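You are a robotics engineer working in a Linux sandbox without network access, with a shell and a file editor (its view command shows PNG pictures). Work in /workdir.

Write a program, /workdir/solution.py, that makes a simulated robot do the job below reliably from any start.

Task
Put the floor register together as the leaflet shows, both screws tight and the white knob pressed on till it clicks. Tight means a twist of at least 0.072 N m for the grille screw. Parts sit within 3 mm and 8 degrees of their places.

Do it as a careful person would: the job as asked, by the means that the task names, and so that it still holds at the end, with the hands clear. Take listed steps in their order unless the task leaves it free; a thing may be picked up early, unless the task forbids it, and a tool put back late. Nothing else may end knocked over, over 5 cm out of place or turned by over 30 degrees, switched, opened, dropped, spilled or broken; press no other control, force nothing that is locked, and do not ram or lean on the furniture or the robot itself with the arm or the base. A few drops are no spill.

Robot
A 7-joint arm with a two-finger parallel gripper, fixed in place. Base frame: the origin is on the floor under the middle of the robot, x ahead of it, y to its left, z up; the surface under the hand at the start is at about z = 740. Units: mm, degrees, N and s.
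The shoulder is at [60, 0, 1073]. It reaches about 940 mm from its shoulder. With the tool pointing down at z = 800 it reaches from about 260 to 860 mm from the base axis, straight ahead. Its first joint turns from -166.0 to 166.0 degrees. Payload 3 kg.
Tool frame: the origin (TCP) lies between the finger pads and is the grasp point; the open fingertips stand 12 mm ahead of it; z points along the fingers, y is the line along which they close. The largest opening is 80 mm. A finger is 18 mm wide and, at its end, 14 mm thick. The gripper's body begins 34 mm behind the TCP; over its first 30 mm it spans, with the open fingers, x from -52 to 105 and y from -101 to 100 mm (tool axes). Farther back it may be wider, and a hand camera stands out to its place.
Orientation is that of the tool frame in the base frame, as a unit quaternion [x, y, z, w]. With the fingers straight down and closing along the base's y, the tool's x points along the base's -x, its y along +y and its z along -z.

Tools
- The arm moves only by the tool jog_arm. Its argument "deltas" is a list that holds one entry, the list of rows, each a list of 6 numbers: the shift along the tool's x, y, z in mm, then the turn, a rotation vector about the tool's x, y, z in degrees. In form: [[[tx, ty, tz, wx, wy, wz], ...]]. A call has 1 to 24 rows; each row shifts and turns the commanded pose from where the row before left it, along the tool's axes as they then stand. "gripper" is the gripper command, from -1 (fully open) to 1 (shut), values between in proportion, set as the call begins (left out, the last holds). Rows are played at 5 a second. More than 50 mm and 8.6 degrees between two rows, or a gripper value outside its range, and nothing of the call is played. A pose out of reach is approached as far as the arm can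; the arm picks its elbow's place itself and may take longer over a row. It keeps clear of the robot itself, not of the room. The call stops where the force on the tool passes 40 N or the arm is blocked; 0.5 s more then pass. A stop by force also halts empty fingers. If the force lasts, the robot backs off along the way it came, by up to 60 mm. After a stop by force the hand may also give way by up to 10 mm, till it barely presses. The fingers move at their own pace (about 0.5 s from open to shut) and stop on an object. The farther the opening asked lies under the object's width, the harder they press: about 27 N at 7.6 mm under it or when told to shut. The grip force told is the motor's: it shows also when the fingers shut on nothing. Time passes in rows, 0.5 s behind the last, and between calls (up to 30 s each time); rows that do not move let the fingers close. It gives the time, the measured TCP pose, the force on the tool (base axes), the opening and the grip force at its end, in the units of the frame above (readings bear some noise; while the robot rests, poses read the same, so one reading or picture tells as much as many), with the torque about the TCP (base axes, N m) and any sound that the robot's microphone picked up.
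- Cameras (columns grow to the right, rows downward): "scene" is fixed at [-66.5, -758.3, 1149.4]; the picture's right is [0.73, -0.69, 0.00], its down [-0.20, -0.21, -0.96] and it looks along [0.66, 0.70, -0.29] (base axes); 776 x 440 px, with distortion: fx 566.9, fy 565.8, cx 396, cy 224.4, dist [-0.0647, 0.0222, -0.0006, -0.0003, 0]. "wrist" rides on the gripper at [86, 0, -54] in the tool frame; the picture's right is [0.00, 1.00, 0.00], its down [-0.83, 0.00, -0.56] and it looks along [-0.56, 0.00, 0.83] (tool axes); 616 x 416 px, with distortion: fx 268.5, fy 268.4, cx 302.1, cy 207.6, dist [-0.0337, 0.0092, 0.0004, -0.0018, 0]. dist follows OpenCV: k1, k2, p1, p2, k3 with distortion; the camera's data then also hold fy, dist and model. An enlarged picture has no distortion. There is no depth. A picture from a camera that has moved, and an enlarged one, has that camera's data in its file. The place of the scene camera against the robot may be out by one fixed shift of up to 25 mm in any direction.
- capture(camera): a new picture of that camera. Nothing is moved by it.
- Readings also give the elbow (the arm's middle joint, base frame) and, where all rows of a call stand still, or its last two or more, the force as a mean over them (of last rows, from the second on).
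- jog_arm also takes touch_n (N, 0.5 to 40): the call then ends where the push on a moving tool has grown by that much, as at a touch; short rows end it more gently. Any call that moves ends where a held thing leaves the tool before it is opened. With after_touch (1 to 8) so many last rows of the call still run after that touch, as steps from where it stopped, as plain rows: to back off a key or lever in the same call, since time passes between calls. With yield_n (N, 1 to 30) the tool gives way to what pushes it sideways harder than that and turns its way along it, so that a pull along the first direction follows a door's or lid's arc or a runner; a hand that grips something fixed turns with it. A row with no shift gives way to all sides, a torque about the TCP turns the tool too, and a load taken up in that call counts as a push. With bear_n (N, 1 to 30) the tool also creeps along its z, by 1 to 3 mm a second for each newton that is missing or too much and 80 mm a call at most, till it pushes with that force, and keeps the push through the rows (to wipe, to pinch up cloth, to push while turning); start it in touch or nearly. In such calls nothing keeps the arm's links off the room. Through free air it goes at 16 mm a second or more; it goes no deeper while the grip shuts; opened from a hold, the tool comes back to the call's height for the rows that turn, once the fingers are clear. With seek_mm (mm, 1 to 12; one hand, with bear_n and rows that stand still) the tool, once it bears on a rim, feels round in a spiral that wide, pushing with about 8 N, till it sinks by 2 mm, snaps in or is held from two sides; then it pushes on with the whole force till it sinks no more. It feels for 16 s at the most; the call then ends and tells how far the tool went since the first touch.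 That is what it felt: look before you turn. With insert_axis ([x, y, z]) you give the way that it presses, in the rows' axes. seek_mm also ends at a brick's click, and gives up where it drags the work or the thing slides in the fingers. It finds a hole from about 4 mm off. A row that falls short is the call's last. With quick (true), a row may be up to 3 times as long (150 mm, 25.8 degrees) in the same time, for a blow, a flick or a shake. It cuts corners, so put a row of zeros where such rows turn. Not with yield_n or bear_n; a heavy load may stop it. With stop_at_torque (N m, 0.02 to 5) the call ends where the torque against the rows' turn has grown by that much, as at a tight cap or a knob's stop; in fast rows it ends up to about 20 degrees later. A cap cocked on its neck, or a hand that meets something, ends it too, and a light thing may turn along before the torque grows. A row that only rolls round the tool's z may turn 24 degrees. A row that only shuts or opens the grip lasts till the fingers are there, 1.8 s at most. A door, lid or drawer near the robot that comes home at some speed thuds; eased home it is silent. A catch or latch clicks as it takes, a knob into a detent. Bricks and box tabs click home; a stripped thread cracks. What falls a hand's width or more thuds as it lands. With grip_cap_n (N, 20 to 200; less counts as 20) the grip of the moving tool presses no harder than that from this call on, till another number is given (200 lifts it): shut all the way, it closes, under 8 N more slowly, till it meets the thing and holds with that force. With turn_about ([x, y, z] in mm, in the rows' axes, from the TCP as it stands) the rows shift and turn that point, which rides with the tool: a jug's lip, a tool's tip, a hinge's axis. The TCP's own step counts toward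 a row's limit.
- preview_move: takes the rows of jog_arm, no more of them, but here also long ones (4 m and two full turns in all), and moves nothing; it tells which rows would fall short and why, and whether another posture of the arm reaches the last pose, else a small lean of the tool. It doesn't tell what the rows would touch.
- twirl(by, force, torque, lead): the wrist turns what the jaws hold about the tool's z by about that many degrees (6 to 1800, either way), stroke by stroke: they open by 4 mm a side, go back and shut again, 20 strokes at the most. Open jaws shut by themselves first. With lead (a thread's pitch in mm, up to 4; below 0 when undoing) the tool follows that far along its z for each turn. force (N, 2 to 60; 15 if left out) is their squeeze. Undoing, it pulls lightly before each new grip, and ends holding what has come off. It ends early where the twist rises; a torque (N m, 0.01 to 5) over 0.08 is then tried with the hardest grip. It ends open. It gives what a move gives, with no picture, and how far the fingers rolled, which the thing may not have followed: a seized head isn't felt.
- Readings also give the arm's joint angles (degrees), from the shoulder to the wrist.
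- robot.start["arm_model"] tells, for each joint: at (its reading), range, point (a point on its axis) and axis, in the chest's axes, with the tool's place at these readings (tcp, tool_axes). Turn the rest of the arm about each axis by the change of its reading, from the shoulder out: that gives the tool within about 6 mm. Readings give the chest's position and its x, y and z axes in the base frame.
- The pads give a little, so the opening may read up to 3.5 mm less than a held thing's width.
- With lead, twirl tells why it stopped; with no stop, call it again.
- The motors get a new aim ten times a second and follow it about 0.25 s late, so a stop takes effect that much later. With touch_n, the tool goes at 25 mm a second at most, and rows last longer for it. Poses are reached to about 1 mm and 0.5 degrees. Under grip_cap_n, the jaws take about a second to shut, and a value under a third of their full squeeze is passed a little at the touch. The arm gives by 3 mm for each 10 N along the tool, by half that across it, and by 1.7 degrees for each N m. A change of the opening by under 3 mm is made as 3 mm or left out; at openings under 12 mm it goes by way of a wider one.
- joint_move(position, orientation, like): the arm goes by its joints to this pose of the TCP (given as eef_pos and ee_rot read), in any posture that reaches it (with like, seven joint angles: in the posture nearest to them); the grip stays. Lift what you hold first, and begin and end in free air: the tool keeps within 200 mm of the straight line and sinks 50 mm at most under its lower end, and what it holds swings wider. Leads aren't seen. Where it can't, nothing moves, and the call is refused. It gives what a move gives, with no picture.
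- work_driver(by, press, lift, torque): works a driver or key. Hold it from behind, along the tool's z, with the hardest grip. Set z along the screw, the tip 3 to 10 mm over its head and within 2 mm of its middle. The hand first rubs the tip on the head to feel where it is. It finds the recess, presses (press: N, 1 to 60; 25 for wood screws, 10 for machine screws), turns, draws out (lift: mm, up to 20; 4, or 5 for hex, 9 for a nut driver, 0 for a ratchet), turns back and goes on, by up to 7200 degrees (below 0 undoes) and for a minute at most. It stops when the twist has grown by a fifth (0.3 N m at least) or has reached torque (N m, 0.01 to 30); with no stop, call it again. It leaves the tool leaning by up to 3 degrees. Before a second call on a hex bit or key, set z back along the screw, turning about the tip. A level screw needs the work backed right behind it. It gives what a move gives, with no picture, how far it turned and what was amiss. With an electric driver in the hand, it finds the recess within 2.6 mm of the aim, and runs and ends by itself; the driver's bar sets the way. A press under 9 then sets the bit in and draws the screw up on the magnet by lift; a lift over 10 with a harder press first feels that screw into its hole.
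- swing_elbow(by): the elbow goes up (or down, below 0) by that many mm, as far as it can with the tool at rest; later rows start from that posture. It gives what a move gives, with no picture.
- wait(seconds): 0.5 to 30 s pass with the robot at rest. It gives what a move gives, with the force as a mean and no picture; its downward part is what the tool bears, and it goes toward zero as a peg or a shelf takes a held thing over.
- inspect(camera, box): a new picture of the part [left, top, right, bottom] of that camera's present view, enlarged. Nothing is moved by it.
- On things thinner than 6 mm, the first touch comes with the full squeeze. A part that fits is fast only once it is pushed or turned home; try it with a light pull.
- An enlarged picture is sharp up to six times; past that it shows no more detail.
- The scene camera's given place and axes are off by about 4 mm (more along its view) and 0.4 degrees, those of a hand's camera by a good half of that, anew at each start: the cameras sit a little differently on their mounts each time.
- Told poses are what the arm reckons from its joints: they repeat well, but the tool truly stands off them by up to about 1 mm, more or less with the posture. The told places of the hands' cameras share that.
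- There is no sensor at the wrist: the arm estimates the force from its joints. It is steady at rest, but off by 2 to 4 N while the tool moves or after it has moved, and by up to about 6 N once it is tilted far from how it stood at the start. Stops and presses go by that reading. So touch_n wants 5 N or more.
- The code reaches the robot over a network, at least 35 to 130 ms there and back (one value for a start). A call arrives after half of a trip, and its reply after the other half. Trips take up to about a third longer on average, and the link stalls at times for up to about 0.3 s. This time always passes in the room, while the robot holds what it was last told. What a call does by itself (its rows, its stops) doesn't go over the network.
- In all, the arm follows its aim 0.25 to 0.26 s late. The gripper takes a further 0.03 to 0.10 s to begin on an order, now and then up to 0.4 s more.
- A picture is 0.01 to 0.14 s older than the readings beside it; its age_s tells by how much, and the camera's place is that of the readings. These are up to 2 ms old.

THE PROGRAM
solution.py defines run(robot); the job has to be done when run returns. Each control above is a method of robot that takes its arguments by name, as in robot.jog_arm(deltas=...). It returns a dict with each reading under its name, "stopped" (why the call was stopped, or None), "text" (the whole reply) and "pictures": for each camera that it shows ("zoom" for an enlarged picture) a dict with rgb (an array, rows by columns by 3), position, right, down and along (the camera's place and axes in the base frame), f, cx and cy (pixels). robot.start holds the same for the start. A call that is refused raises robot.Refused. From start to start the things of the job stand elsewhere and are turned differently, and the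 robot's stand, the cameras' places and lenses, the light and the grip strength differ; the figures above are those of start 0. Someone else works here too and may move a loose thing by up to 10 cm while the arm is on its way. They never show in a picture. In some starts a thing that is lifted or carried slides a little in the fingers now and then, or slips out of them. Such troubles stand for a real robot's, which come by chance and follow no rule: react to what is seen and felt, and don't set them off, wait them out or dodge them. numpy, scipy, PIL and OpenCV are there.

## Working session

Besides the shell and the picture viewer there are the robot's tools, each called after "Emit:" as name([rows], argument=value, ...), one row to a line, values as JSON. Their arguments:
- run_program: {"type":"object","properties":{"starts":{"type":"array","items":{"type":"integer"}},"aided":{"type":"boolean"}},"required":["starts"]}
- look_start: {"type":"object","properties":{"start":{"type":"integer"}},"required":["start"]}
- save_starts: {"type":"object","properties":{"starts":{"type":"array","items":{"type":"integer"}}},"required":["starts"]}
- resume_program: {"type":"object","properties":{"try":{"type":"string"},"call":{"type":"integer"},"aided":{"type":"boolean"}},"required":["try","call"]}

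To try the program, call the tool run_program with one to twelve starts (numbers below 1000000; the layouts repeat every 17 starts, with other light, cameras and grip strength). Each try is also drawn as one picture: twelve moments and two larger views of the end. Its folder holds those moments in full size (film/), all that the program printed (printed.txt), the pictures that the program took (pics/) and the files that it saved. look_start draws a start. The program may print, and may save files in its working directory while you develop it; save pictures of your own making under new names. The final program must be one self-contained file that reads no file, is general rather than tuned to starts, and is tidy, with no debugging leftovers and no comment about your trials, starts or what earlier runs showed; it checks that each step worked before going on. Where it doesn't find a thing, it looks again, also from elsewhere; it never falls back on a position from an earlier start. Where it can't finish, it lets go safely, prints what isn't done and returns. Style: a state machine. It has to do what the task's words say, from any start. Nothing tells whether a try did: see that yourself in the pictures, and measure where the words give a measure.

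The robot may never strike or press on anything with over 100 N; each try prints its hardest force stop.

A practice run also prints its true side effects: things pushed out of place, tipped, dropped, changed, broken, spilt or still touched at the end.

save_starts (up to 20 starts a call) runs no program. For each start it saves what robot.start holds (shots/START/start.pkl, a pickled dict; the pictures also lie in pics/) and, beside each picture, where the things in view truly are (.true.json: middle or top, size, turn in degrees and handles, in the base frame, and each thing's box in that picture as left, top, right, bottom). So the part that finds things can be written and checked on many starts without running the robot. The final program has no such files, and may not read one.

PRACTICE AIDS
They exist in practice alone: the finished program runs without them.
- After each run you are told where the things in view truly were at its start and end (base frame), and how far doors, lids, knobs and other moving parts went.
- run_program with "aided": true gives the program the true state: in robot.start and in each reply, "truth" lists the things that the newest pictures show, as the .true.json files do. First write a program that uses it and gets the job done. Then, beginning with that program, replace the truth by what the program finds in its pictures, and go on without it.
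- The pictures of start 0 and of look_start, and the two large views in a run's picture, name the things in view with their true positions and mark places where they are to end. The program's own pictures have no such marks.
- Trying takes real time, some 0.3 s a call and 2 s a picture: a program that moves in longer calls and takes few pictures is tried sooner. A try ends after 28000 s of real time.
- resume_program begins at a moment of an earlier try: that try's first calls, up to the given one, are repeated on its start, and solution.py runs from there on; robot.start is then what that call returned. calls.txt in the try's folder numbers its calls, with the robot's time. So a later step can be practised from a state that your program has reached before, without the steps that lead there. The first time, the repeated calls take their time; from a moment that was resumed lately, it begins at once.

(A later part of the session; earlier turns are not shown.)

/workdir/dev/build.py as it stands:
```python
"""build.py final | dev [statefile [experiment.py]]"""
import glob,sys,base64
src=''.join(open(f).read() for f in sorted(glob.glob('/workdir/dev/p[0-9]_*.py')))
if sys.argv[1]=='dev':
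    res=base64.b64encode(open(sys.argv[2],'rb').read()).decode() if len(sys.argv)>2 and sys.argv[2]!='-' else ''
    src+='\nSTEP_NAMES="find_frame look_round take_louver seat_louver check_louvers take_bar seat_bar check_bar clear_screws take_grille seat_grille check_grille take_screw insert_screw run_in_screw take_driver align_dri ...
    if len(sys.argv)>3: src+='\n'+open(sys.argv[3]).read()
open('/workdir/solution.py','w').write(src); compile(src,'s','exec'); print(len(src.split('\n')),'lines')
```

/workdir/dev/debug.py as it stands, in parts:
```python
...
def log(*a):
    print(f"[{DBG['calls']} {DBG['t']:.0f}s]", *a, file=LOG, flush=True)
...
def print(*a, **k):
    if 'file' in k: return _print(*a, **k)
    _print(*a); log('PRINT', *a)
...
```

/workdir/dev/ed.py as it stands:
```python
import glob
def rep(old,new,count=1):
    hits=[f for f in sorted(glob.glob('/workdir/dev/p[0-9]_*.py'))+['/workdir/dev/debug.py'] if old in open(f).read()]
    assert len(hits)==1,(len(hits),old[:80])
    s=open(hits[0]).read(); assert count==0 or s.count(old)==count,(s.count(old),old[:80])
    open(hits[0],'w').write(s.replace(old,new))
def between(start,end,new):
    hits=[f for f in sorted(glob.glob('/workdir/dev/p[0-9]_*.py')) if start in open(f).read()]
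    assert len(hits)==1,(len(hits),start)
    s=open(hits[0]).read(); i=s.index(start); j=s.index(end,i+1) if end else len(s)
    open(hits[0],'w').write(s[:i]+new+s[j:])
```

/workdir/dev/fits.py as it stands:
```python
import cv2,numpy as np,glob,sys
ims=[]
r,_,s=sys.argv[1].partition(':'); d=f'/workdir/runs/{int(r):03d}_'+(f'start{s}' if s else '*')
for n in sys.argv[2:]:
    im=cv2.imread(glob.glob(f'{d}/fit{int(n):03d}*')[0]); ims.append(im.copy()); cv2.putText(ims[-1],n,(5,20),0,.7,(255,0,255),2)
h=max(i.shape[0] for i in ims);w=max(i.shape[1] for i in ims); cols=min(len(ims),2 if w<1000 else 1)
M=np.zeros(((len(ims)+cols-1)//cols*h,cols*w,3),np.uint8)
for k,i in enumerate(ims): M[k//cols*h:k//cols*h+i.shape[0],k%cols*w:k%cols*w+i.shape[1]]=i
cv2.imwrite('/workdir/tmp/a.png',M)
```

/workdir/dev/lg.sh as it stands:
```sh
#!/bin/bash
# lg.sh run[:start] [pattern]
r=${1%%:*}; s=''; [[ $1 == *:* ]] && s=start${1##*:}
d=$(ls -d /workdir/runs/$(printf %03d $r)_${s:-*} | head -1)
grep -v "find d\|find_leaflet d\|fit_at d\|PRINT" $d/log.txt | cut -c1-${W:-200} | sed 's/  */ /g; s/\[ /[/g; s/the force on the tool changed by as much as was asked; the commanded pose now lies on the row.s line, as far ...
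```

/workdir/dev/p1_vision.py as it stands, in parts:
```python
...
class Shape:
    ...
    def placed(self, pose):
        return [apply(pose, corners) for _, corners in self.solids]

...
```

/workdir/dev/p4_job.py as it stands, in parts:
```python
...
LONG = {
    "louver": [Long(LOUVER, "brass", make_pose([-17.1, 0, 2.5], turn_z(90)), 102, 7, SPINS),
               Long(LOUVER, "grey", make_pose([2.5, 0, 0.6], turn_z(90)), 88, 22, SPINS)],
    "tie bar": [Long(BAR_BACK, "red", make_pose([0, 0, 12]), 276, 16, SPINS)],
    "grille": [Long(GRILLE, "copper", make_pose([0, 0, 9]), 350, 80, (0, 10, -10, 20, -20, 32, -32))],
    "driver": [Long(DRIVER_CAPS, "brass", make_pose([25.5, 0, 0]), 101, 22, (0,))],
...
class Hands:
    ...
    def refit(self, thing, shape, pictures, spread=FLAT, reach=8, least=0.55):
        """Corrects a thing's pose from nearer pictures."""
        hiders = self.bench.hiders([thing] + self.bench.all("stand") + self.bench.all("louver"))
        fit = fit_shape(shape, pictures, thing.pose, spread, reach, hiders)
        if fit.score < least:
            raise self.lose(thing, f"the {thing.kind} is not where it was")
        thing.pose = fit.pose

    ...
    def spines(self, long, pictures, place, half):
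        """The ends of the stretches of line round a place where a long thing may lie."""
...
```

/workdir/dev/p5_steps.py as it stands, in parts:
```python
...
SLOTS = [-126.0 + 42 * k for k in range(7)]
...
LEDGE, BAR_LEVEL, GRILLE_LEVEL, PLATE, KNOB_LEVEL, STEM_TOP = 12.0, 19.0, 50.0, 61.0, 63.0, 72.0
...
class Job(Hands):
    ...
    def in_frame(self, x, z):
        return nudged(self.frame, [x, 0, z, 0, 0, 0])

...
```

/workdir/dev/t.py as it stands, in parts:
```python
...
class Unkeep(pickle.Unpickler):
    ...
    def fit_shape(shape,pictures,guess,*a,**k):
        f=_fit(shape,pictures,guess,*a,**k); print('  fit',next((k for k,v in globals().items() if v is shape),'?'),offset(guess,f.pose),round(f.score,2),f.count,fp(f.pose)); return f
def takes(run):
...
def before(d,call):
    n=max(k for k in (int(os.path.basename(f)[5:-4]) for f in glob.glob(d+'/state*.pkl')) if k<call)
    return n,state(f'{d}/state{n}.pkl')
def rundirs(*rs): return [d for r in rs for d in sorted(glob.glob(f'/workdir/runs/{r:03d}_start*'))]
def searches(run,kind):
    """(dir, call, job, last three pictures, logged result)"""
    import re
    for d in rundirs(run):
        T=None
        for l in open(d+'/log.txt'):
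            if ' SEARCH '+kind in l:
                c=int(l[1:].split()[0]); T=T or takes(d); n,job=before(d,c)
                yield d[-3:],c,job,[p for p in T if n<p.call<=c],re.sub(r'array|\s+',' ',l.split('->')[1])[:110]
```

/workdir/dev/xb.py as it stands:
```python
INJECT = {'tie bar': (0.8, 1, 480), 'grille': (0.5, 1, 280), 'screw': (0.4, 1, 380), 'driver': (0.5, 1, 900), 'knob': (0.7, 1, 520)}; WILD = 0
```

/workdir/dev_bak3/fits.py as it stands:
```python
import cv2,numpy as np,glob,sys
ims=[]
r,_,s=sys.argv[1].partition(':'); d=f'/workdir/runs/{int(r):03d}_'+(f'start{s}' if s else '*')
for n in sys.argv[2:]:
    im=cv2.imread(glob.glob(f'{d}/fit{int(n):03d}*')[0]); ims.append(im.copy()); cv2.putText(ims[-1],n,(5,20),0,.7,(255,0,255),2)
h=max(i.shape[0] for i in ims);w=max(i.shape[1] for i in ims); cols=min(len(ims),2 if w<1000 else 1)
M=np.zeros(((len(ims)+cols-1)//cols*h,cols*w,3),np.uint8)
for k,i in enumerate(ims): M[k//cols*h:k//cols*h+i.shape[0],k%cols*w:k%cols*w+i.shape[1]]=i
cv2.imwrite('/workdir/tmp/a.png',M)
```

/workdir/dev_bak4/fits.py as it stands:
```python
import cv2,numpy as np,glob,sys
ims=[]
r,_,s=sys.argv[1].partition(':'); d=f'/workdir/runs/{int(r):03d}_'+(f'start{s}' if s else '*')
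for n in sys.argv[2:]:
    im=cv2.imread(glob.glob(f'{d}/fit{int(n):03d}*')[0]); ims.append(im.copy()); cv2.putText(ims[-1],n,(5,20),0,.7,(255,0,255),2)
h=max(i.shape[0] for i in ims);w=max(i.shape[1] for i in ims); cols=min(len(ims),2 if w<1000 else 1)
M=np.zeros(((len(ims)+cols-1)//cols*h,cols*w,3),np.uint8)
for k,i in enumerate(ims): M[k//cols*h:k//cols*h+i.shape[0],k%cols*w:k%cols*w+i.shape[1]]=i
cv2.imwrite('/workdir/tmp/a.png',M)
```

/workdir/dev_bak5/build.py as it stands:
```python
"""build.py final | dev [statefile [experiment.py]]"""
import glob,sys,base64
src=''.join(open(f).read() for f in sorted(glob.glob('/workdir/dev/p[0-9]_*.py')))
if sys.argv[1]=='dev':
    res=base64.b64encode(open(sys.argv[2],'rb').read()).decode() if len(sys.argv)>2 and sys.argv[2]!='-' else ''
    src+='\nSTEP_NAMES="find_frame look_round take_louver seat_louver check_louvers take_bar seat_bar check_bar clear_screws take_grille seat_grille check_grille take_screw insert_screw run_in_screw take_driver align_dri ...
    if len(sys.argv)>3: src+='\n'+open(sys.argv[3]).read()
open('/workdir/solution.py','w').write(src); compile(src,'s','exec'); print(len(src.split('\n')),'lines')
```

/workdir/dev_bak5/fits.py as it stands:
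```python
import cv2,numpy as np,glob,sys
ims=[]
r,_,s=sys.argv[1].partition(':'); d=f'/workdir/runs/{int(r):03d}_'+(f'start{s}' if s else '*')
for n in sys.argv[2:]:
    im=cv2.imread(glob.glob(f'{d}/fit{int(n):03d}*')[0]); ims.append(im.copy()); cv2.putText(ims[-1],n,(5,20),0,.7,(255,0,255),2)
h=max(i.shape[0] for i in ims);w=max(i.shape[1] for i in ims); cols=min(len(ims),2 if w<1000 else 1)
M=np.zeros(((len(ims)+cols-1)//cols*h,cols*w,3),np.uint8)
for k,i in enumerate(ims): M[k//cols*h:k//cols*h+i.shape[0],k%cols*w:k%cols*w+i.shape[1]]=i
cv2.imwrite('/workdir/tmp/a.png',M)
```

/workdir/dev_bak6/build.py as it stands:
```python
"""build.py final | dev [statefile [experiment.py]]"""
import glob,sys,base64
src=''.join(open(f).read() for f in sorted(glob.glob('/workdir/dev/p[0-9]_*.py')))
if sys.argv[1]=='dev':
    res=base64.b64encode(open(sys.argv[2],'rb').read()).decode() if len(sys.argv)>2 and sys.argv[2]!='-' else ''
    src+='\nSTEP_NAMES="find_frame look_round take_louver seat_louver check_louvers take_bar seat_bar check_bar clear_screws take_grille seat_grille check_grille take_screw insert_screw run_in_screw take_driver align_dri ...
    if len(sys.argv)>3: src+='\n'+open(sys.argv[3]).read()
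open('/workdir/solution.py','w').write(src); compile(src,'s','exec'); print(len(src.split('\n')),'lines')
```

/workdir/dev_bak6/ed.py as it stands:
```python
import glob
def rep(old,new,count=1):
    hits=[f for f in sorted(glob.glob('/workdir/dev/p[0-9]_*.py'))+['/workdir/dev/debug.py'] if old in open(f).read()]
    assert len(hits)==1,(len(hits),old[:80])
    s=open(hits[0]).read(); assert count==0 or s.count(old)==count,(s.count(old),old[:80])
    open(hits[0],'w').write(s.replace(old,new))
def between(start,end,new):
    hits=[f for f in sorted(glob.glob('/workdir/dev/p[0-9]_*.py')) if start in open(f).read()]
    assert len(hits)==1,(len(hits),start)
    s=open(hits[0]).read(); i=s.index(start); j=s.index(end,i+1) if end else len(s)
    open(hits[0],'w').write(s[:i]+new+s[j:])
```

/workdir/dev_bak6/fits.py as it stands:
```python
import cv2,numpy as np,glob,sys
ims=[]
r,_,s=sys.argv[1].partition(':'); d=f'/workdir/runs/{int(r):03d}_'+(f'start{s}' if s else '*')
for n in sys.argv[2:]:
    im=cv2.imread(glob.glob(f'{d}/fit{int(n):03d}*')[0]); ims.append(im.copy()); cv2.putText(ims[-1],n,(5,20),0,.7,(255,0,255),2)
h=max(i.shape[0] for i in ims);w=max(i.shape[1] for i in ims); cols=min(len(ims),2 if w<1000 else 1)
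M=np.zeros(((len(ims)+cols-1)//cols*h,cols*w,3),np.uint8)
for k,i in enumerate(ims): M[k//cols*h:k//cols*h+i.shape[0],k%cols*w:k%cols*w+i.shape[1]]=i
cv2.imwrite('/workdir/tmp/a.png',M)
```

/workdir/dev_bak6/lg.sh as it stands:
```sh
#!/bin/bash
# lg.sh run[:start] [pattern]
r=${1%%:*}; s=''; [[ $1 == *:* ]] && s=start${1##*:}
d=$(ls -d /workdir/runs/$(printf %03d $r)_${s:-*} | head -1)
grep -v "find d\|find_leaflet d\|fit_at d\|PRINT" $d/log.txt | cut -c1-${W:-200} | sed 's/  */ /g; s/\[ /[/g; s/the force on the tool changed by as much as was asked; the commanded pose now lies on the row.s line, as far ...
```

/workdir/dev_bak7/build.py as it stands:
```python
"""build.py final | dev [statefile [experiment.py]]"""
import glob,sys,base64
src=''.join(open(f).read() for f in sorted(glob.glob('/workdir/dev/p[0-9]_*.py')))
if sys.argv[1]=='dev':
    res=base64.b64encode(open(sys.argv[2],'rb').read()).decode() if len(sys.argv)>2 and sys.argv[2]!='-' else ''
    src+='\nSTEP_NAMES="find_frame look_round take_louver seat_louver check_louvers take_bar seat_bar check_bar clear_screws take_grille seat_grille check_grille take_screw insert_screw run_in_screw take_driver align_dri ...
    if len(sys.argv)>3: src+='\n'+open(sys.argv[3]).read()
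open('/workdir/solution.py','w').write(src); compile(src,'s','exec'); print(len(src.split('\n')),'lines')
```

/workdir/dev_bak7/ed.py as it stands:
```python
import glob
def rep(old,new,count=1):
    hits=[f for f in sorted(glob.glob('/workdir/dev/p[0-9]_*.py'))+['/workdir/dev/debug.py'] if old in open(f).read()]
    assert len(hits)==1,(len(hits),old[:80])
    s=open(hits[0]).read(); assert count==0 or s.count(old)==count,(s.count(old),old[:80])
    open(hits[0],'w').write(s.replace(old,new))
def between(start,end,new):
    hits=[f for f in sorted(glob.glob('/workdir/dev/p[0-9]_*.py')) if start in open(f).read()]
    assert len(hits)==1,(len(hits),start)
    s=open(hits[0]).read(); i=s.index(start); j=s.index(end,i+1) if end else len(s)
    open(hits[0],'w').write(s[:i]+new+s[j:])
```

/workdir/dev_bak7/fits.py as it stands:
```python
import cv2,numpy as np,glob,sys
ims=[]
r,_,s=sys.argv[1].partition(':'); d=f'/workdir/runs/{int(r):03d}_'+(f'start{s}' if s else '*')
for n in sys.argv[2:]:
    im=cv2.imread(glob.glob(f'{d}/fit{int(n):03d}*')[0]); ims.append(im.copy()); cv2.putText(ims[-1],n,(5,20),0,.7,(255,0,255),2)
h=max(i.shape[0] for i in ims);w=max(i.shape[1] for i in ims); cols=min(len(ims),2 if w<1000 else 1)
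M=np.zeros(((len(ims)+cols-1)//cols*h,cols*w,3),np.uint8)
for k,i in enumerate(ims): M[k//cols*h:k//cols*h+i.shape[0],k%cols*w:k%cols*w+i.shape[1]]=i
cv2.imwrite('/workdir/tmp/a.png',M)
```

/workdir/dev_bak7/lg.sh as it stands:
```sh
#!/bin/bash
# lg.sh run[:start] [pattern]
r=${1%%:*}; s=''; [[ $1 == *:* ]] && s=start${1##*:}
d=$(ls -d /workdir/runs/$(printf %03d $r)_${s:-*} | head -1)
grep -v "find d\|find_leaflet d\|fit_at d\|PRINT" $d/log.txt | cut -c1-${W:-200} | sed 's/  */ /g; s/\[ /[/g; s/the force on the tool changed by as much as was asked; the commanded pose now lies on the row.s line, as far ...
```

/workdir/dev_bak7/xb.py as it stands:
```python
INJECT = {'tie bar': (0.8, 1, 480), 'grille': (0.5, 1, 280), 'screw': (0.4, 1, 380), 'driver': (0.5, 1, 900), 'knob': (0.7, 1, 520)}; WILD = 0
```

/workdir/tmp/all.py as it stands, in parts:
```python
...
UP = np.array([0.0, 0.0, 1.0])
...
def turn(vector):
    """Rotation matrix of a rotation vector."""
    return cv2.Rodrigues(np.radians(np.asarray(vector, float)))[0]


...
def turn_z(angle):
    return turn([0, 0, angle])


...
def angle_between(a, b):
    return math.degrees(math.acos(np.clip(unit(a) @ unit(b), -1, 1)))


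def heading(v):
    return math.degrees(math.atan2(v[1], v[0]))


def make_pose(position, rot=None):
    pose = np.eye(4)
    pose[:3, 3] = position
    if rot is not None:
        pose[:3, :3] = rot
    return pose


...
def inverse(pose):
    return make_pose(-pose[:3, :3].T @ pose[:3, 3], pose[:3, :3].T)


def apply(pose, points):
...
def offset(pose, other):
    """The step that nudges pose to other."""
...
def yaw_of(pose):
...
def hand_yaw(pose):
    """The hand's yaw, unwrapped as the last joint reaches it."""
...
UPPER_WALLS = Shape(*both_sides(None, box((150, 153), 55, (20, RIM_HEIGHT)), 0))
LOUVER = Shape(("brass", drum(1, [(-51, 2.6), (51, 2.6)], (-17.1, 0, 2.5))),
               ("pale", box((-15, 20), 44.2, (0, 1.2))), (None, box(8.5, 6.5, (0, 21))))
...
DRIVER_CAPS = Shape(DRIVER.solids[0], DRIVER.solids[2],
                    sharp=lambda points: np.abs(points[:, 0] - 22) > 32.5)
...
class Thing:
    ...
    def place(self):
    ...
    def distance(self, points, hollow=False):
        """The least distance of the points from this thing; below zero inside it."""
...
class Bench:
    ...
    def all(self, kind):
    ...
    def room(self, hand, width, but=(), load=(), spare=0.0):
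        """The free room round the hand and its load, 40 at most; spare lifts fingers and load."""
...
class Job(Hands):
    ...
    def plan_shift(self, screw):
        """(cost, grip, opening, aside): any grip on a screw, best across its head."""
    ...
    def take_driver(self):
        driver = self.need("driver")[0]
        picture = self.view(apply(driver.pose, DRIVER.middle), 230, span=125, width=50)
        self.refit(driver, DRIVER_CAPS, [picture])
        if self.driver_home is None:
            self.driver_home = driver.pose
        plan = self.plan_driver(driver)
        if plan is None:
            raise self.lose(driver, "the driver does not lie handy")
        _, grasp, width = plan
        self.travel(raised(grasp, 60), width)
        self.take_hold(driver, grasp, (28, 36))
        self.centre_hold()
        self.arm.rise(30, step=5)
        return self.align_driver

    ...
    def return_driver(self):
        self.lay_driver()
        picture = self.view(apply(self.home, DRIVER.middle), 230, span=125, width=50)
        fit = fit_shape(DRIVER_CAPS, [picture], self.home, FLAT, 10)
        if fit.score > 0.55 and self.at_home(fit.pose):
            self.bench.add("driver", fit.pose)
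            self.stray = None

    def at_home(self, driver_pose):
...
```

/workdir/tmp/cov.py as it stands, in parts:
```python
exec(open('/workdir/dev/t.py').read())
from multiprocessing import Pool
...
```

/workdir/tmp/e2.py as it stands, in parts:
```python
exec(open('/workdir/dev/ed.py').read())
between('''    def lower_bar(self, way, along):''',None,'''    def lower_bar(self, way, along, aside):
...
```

```bash
cd /workdir; cat > tmp/x.py <<'EOF'
exec(open('/workdir/dev/t.py').read())
import re
res=[]
for d in rundirs(52,48)[int(sys.argv[1])::2]:
    T=takes(d)
    for l in open(d+'/log.txt'):
        if 'LOUVER louver_seated' in l:
            c=int(l[1:].split()[0]); n,job=before(d,c); p=[p for p in T if p.call<=c][-1]
            at=np.array(l.split(' at [')[1].split(']')[0].split(),float); x=offset(job.frame,make_pose(at))[0]; slot=min(SLOTS,key=lambda s:abs(s-x))
            if abs(slot)<100: continue
            seat=job.in_frame(slot,LEDGE); f=fit_shape(LOUVER,[p],seat,(4,1,0,0,0,4),5,UPPER_WALLS.placed(job.frame))
            res.append((round(f.score,2),f.count,float(l.split('score')[1].split()[0]),d[-3:],c,slot,round(offset(seat,f.pose)[0],1)))
            p.tones={}
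for r in sorted(res)[:5]+sorted(res,key=lambda r:r[1])[:3]: print(*r)
if sys.argv[1]=='0':
    d=rundirs(52)[[x[-3:] for x in rundirs(52)].index('192')]; T=takes(d); n,job=before(d,285); P=[p for p in T if p.call>n][:3]; B=inverse(job.bench.pose)
    for long in LONG['louver']:
        print(long.tone,[apply(B,e).round().tolist() for e in job.spines(long,P,np.r_[job.stray.place[:2],740],190)])
EOF
(python3 tmp/x.py 0 > tmp/o0 & python3 tmp/x.py 1 > tmp/o1; wait); cat tmp/o0 tmp/o1
```

```text
0.57 167 0.57 171 180 -126.0 1.1
0.6 167 0.6 169 270 -126.0 0.6
0.61 167 0.61 187 244 -126.0 -1.6
0.64 317 0.64 195 42 126.0 -0.5
0.66 326 0.66 161 40 126.0 -0.3
0.77 146 0.36 171 177 126.0 0.2
0.82 165 0.82 189 315 126.0 -0.0
0.85 165 0.85 191 183 126.0 -0.6
brass [[[110.0, -40.0, 5.0], [108.0, 50.0, 14.0]], [[109.0, 47.0, 24.0], [107.0, -42.0, 15.0]], [[111.0, -8.0, 1.0], [109.0, 53.0, 4.0]]]
grey []
0.46 168 0.46 164 209 -126.0 -1.5
0.52 318 0.52 190 134 -126.0 -0.6
0.54 319 0.54 170 44 126.0 -0.3
0.58 167 0.58 172 323 -126.0 0.9
0.58 168 0.58 172 297 -126.0 0.9
0.7 145 0.31 192 267 126.0 1.3
0.83 146 0.44 188 173 126.0 0.8
0.76 149 0.38 164 206 126.0 0.8
```

```bash
cd /workdir; ls runs/052_start191 | grep -v "^fit\|^state"; for s in 191 196; do echo == $s; W=200 dev/lg.sh 52:$s "TROUBLE.*driver\|TROUBLE tighten\|SEARCH driver\|DRIVER_CAPS [rt]\|STEP .*_driver" | head -20; done; cat dev/ev.sh
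```

```text
calls.txt
film
film.png
log.txt
pics
printed.txt
solution.py
takes.pkl
== 191
[557 1270s] STEP take_driver
[560 1275s] fit#107 DRIVER_CAPS refit d [0.1 -0.3 0. -0. 0. -0.91] score 0.85 n 98 at [389.53 -224.26 756.22] -97.1
[567 1291s] STEP align_driver
[581 1325s] TROUBLE tighten_screw the arm stopped: the held thing left the tool (injected)
[601 1358s] SEARCH driver [211.1 -105.17 222.85] -> (array([100.5 , -125.81, 16.25]), 'x', array([-0.57, 0.82, 0.08]), 'z', array([-0.02, -0.1 , 0.99])) []
[604 1369s] TROUBLE take_stray something is in the way of the driver
[624 1402s] SEARCH driver [100.5 -125.81 16.25] -> (array([47.29, -148.43, 17.04]), 'x', array([0.98, 0.19, -0.05]), 'z', array([0.05, 0.03, 1. ])) []
[657 1464s] SEARCH driver [273.4 -207.09 15.48] -> (array([274.6 , -204.32, 16.87]), 'x', array([0.99, -0.15, -0.05]), 'z', array([0.05, -0.02, 1. ])) []
[657 1464s] STEP take_driver
[660 1469s] fit#116 DRIVER_CAPS refit d [-0.08 0.22 0. -0. 0. -0.28] score 0.81 n 100 at [391.19 -224.56 756.2 ] -98.8
[668 1486s] STEP align_driver
[689 1581s] STEP align_driver
[704 1656s] STEP return_driver
[716 1689s] fit#121 DRIVER_CAPS return_driver d [1.67 3.59 0. 0. -0. -1.3 ] score 0.79 n 99 at [394.48 -226.77 756.15] -100.1
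== 196
[493 1101s] STEP take_driver
[496 1107s] fit#108 DRIVER_CAPS refit d [0.84 0.21 0. -0. 0. -1.42] score 0.90 n 101 at [353.27 -267.57 756.14] -89.9
[504 1125s] STEP align_driver
[529 1216s] STEP align_driver
[532 1221s] TROUBLE align_driver the arm stopped: the held thing left the tool (injected)
[570 1286s] SEARCH driver [209.77 16.84 249.11] -> (array([347.18, -187.64, 15.52]), 'x', array([0.07, 1. , -0.04]), 'z', array([-0.02, 0.04, 1. ])) []
[602 1349s] SEARCH driver [265.24 -190.81 15.74] -> (array([263.94, -190.6 , 17.66]), 'x', array([1. , -0.01, -0.05]), 'z', array([0.05, 0.07, 1. ])) []
[602 1349s] STEP take_driver
[605 1354s] fit#117 DRIVER_CAPS refit d [-0.89 0.45 0. -0. -0. -0.45] score 0.55 n 101 at [352.12 -261.66 756.23] -91.3
[612 1370s] STEP align_driver
[638 1480s] STEP return_driver
[650 1513s] fit#120 DRIVER_CAPS return_driver d [-0.37 -1.28 0. 0. 0. 0.88] score 0.53 n 101 at [350.85 -261.26 756.24] -90.5
[668 1543s] SEARCH driver [266.05 -190.43 21.22] -> (array([263.16, -192.6 , 17. ]), 'x', array([1. , -0.01, -0.05]), 'z', array([0.05, 0.02, 1. ])) []
#!/bin/bash
# events of a batch
for d in /workdir/runs/$(printf %03d $1)_start${2:-*}; do s=${d##*start}; echo "== $s"; W=300 /workdir/dev/lg.sh $1:$s | grep "left the tool\|passed its limit\|thud\|STEP\|TROUBLE\|Traceback\|Error" | awk '/STEP/{st=$4;next} /PRINT/{next} /TROUBLE.*arm stopped/{next} {print st, $0}' | sed 's/the commanded pose is now the measured one//; s/(the readings are from after the stop)//; s/jog_arm//; s/the force on the tool passed its limit at/LIMIT/; s/the held thing left the tool/LEFT/; s/stopped in//; s/ TROUBLE [a-z_]*//; s/  */ /g' | head -${N:-9} | cut -c1-${C:-140}; done
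```

```bash
cd /workdir; python3 dev/fits.py 52:196 108 117 120
```

```text
(no output)
```

View /workdir/tmp/a.png

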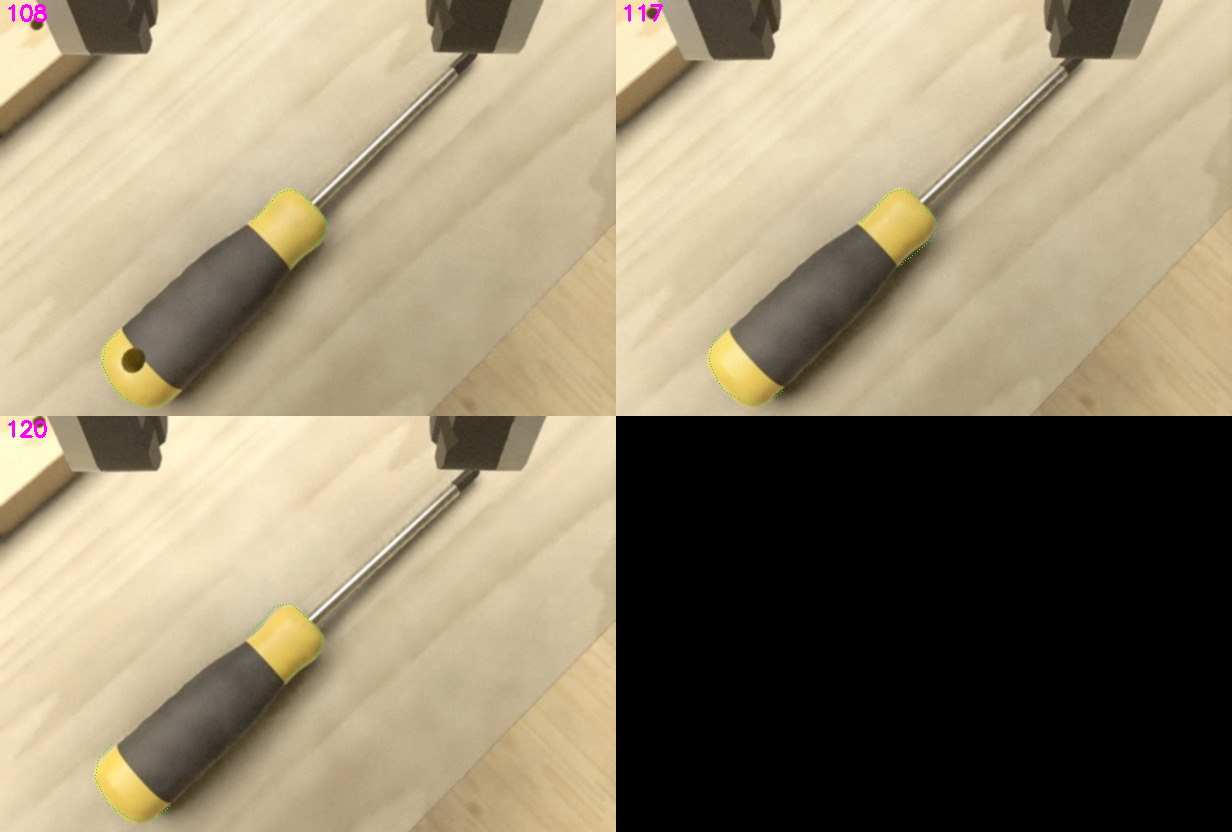

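```bash
cd /workdir; cat > tmp/e.py <<'EOF'
exec(open('/workdir/dev/ed.py').read())
rep('''self.refit(driver, DRIVER_CAPS, [picture])''','''self.refit(driver, DRIVER_CAPS, [picture], least=0.4)''')
rep('''        if fit.score > 0.55 and self.at_home(fit.pose):''','''        if fit.score > 0.4 and self.at_home(fit.pose):''')
EOF
python3 tmp/e.py; cat > tmp/x.py <<'EOF'
exec(open('/workdir/dev/t.py').read())
import re
for d in rundirs(52,48,46):
    c=[int(l[1:].split()[0]) for l in open(d+'/log.txt') if 'STEP take_grille' in l or 'STEP clear_screws' in l]
    if not c: continue
    loc=[l for l in open(d+'/log.txt') if '   locate [' in l and 'None' not in l and int(l[1:].split()[0])<=c[-1]]
    n,job=before(d,c[0]+1); seen=[]
    for l in loc:
        v=[np.array(re.sub(r',',' ',x).split(),float) for x in re.findall(r'array\(\[(.*?)\]\)',l)]
        if any(np.linalg.norm(v[0]-s)<5 for s in seen): continue
        seen.append(v[0])
        sc=Thing('screw',make_pose(job.bench.at(*v[0]),turn_z(heading(v[1]))@turn([0,angle_between(v[1],UP)-90,0])))
        if job.bench.all('frame')[0].distance(sc.place[None])<45:
            p=job.plan_shift(sc)
            print(d[-3:],int(d[-3:])%17,v[0].round(),None if p is None else (round(p[0],1),round(job.bench.room(p[1],p[2],[sc],spare=6),1),(inverse(job.bench.pose)@p[1])[:3,2].round(2),round(hand_yaw(p[1])-yaw_of(job.bench.pose))))
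EOF
python3 tmp/x.py
```

```text
187 0 [122. 111.   4.] (np.float64(3.7), 7.3, array([ 0.,  0., -1.]), 90)
188 1 [ 65. -81.   3.] (np.float64(9.7), 6.4, array([ 0.,  0., -1.]), 270)
191 4 [215.  -6.   5.] (np.float64(6.3), 7.9, array([-0.18,  0.1 , -0.98]), 151)
191 4 [25. 91.  4.] (np.float64(11.7), 5.5, array([-0.  , -0.41, -0.91]), 90)
194 7 [ 1. 92.  4.] (np.float64(12.2), 10.6, array([-0.  , -0.41, -0.91]), 90)
168 15 [132. 104.   5.] (np.float64(9.0), 7.5, array([ 0.03, -0.21, -0.98]), 98)
170 0 [123. 110.   4.] (np.float64(2.9), 7.0, array([ 0.,  0., -1.]), 90)
171 1 [ 64. -81.   5.] (np.float64(9.7), 6.5, array([ 0.,  0., -1.]), 270)
149 13 [91. 84.  3.] (np.float64(9.6), 8.0, array([ 0.,  0., -1.]), 90)
151 15 [131. 105.   4.] (np.float64(9.0), 7.5, array([-0.08, -0.19, -0.98]), 68)
153 0 [122. 112.   3.] (np.float64(2.8), 7.0, array([ 0.,  0., -1.]), 90)
154 1 [ 64. -80.   4.] (np.float64(10.2), 5.7, array([ 0.,  0., -1.]), 270)
157 4 [215.  -5.   5.] (np.float64(5.5), 7.9, array([-0.18,  0.1 , -0.98]), 151)
157 4 [25. 92.  4.] (np.float64(12.0), 8.3, array([ 0.  , -0.41, -0.91]), 90)
160 7 [ 1. 92.  4.] (np.float64(13.9), 5.5, array([ 0.07, -0.4 , -0.91]), 100)
```

```bash
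cd /workdir; echo "INJECT = {'tie bar': (0.8, 1, 480), 'grille': (0.3, 1, 280), 'screw': (0.4, 1, 380), 'driver': (0.4, 1, 900), 'knob': (0.8, 1, 420)}; WILD = 0" > dev/xb.py; python3 dev/build.py dev - dev/xb.py
```

```text
2777 lines
```

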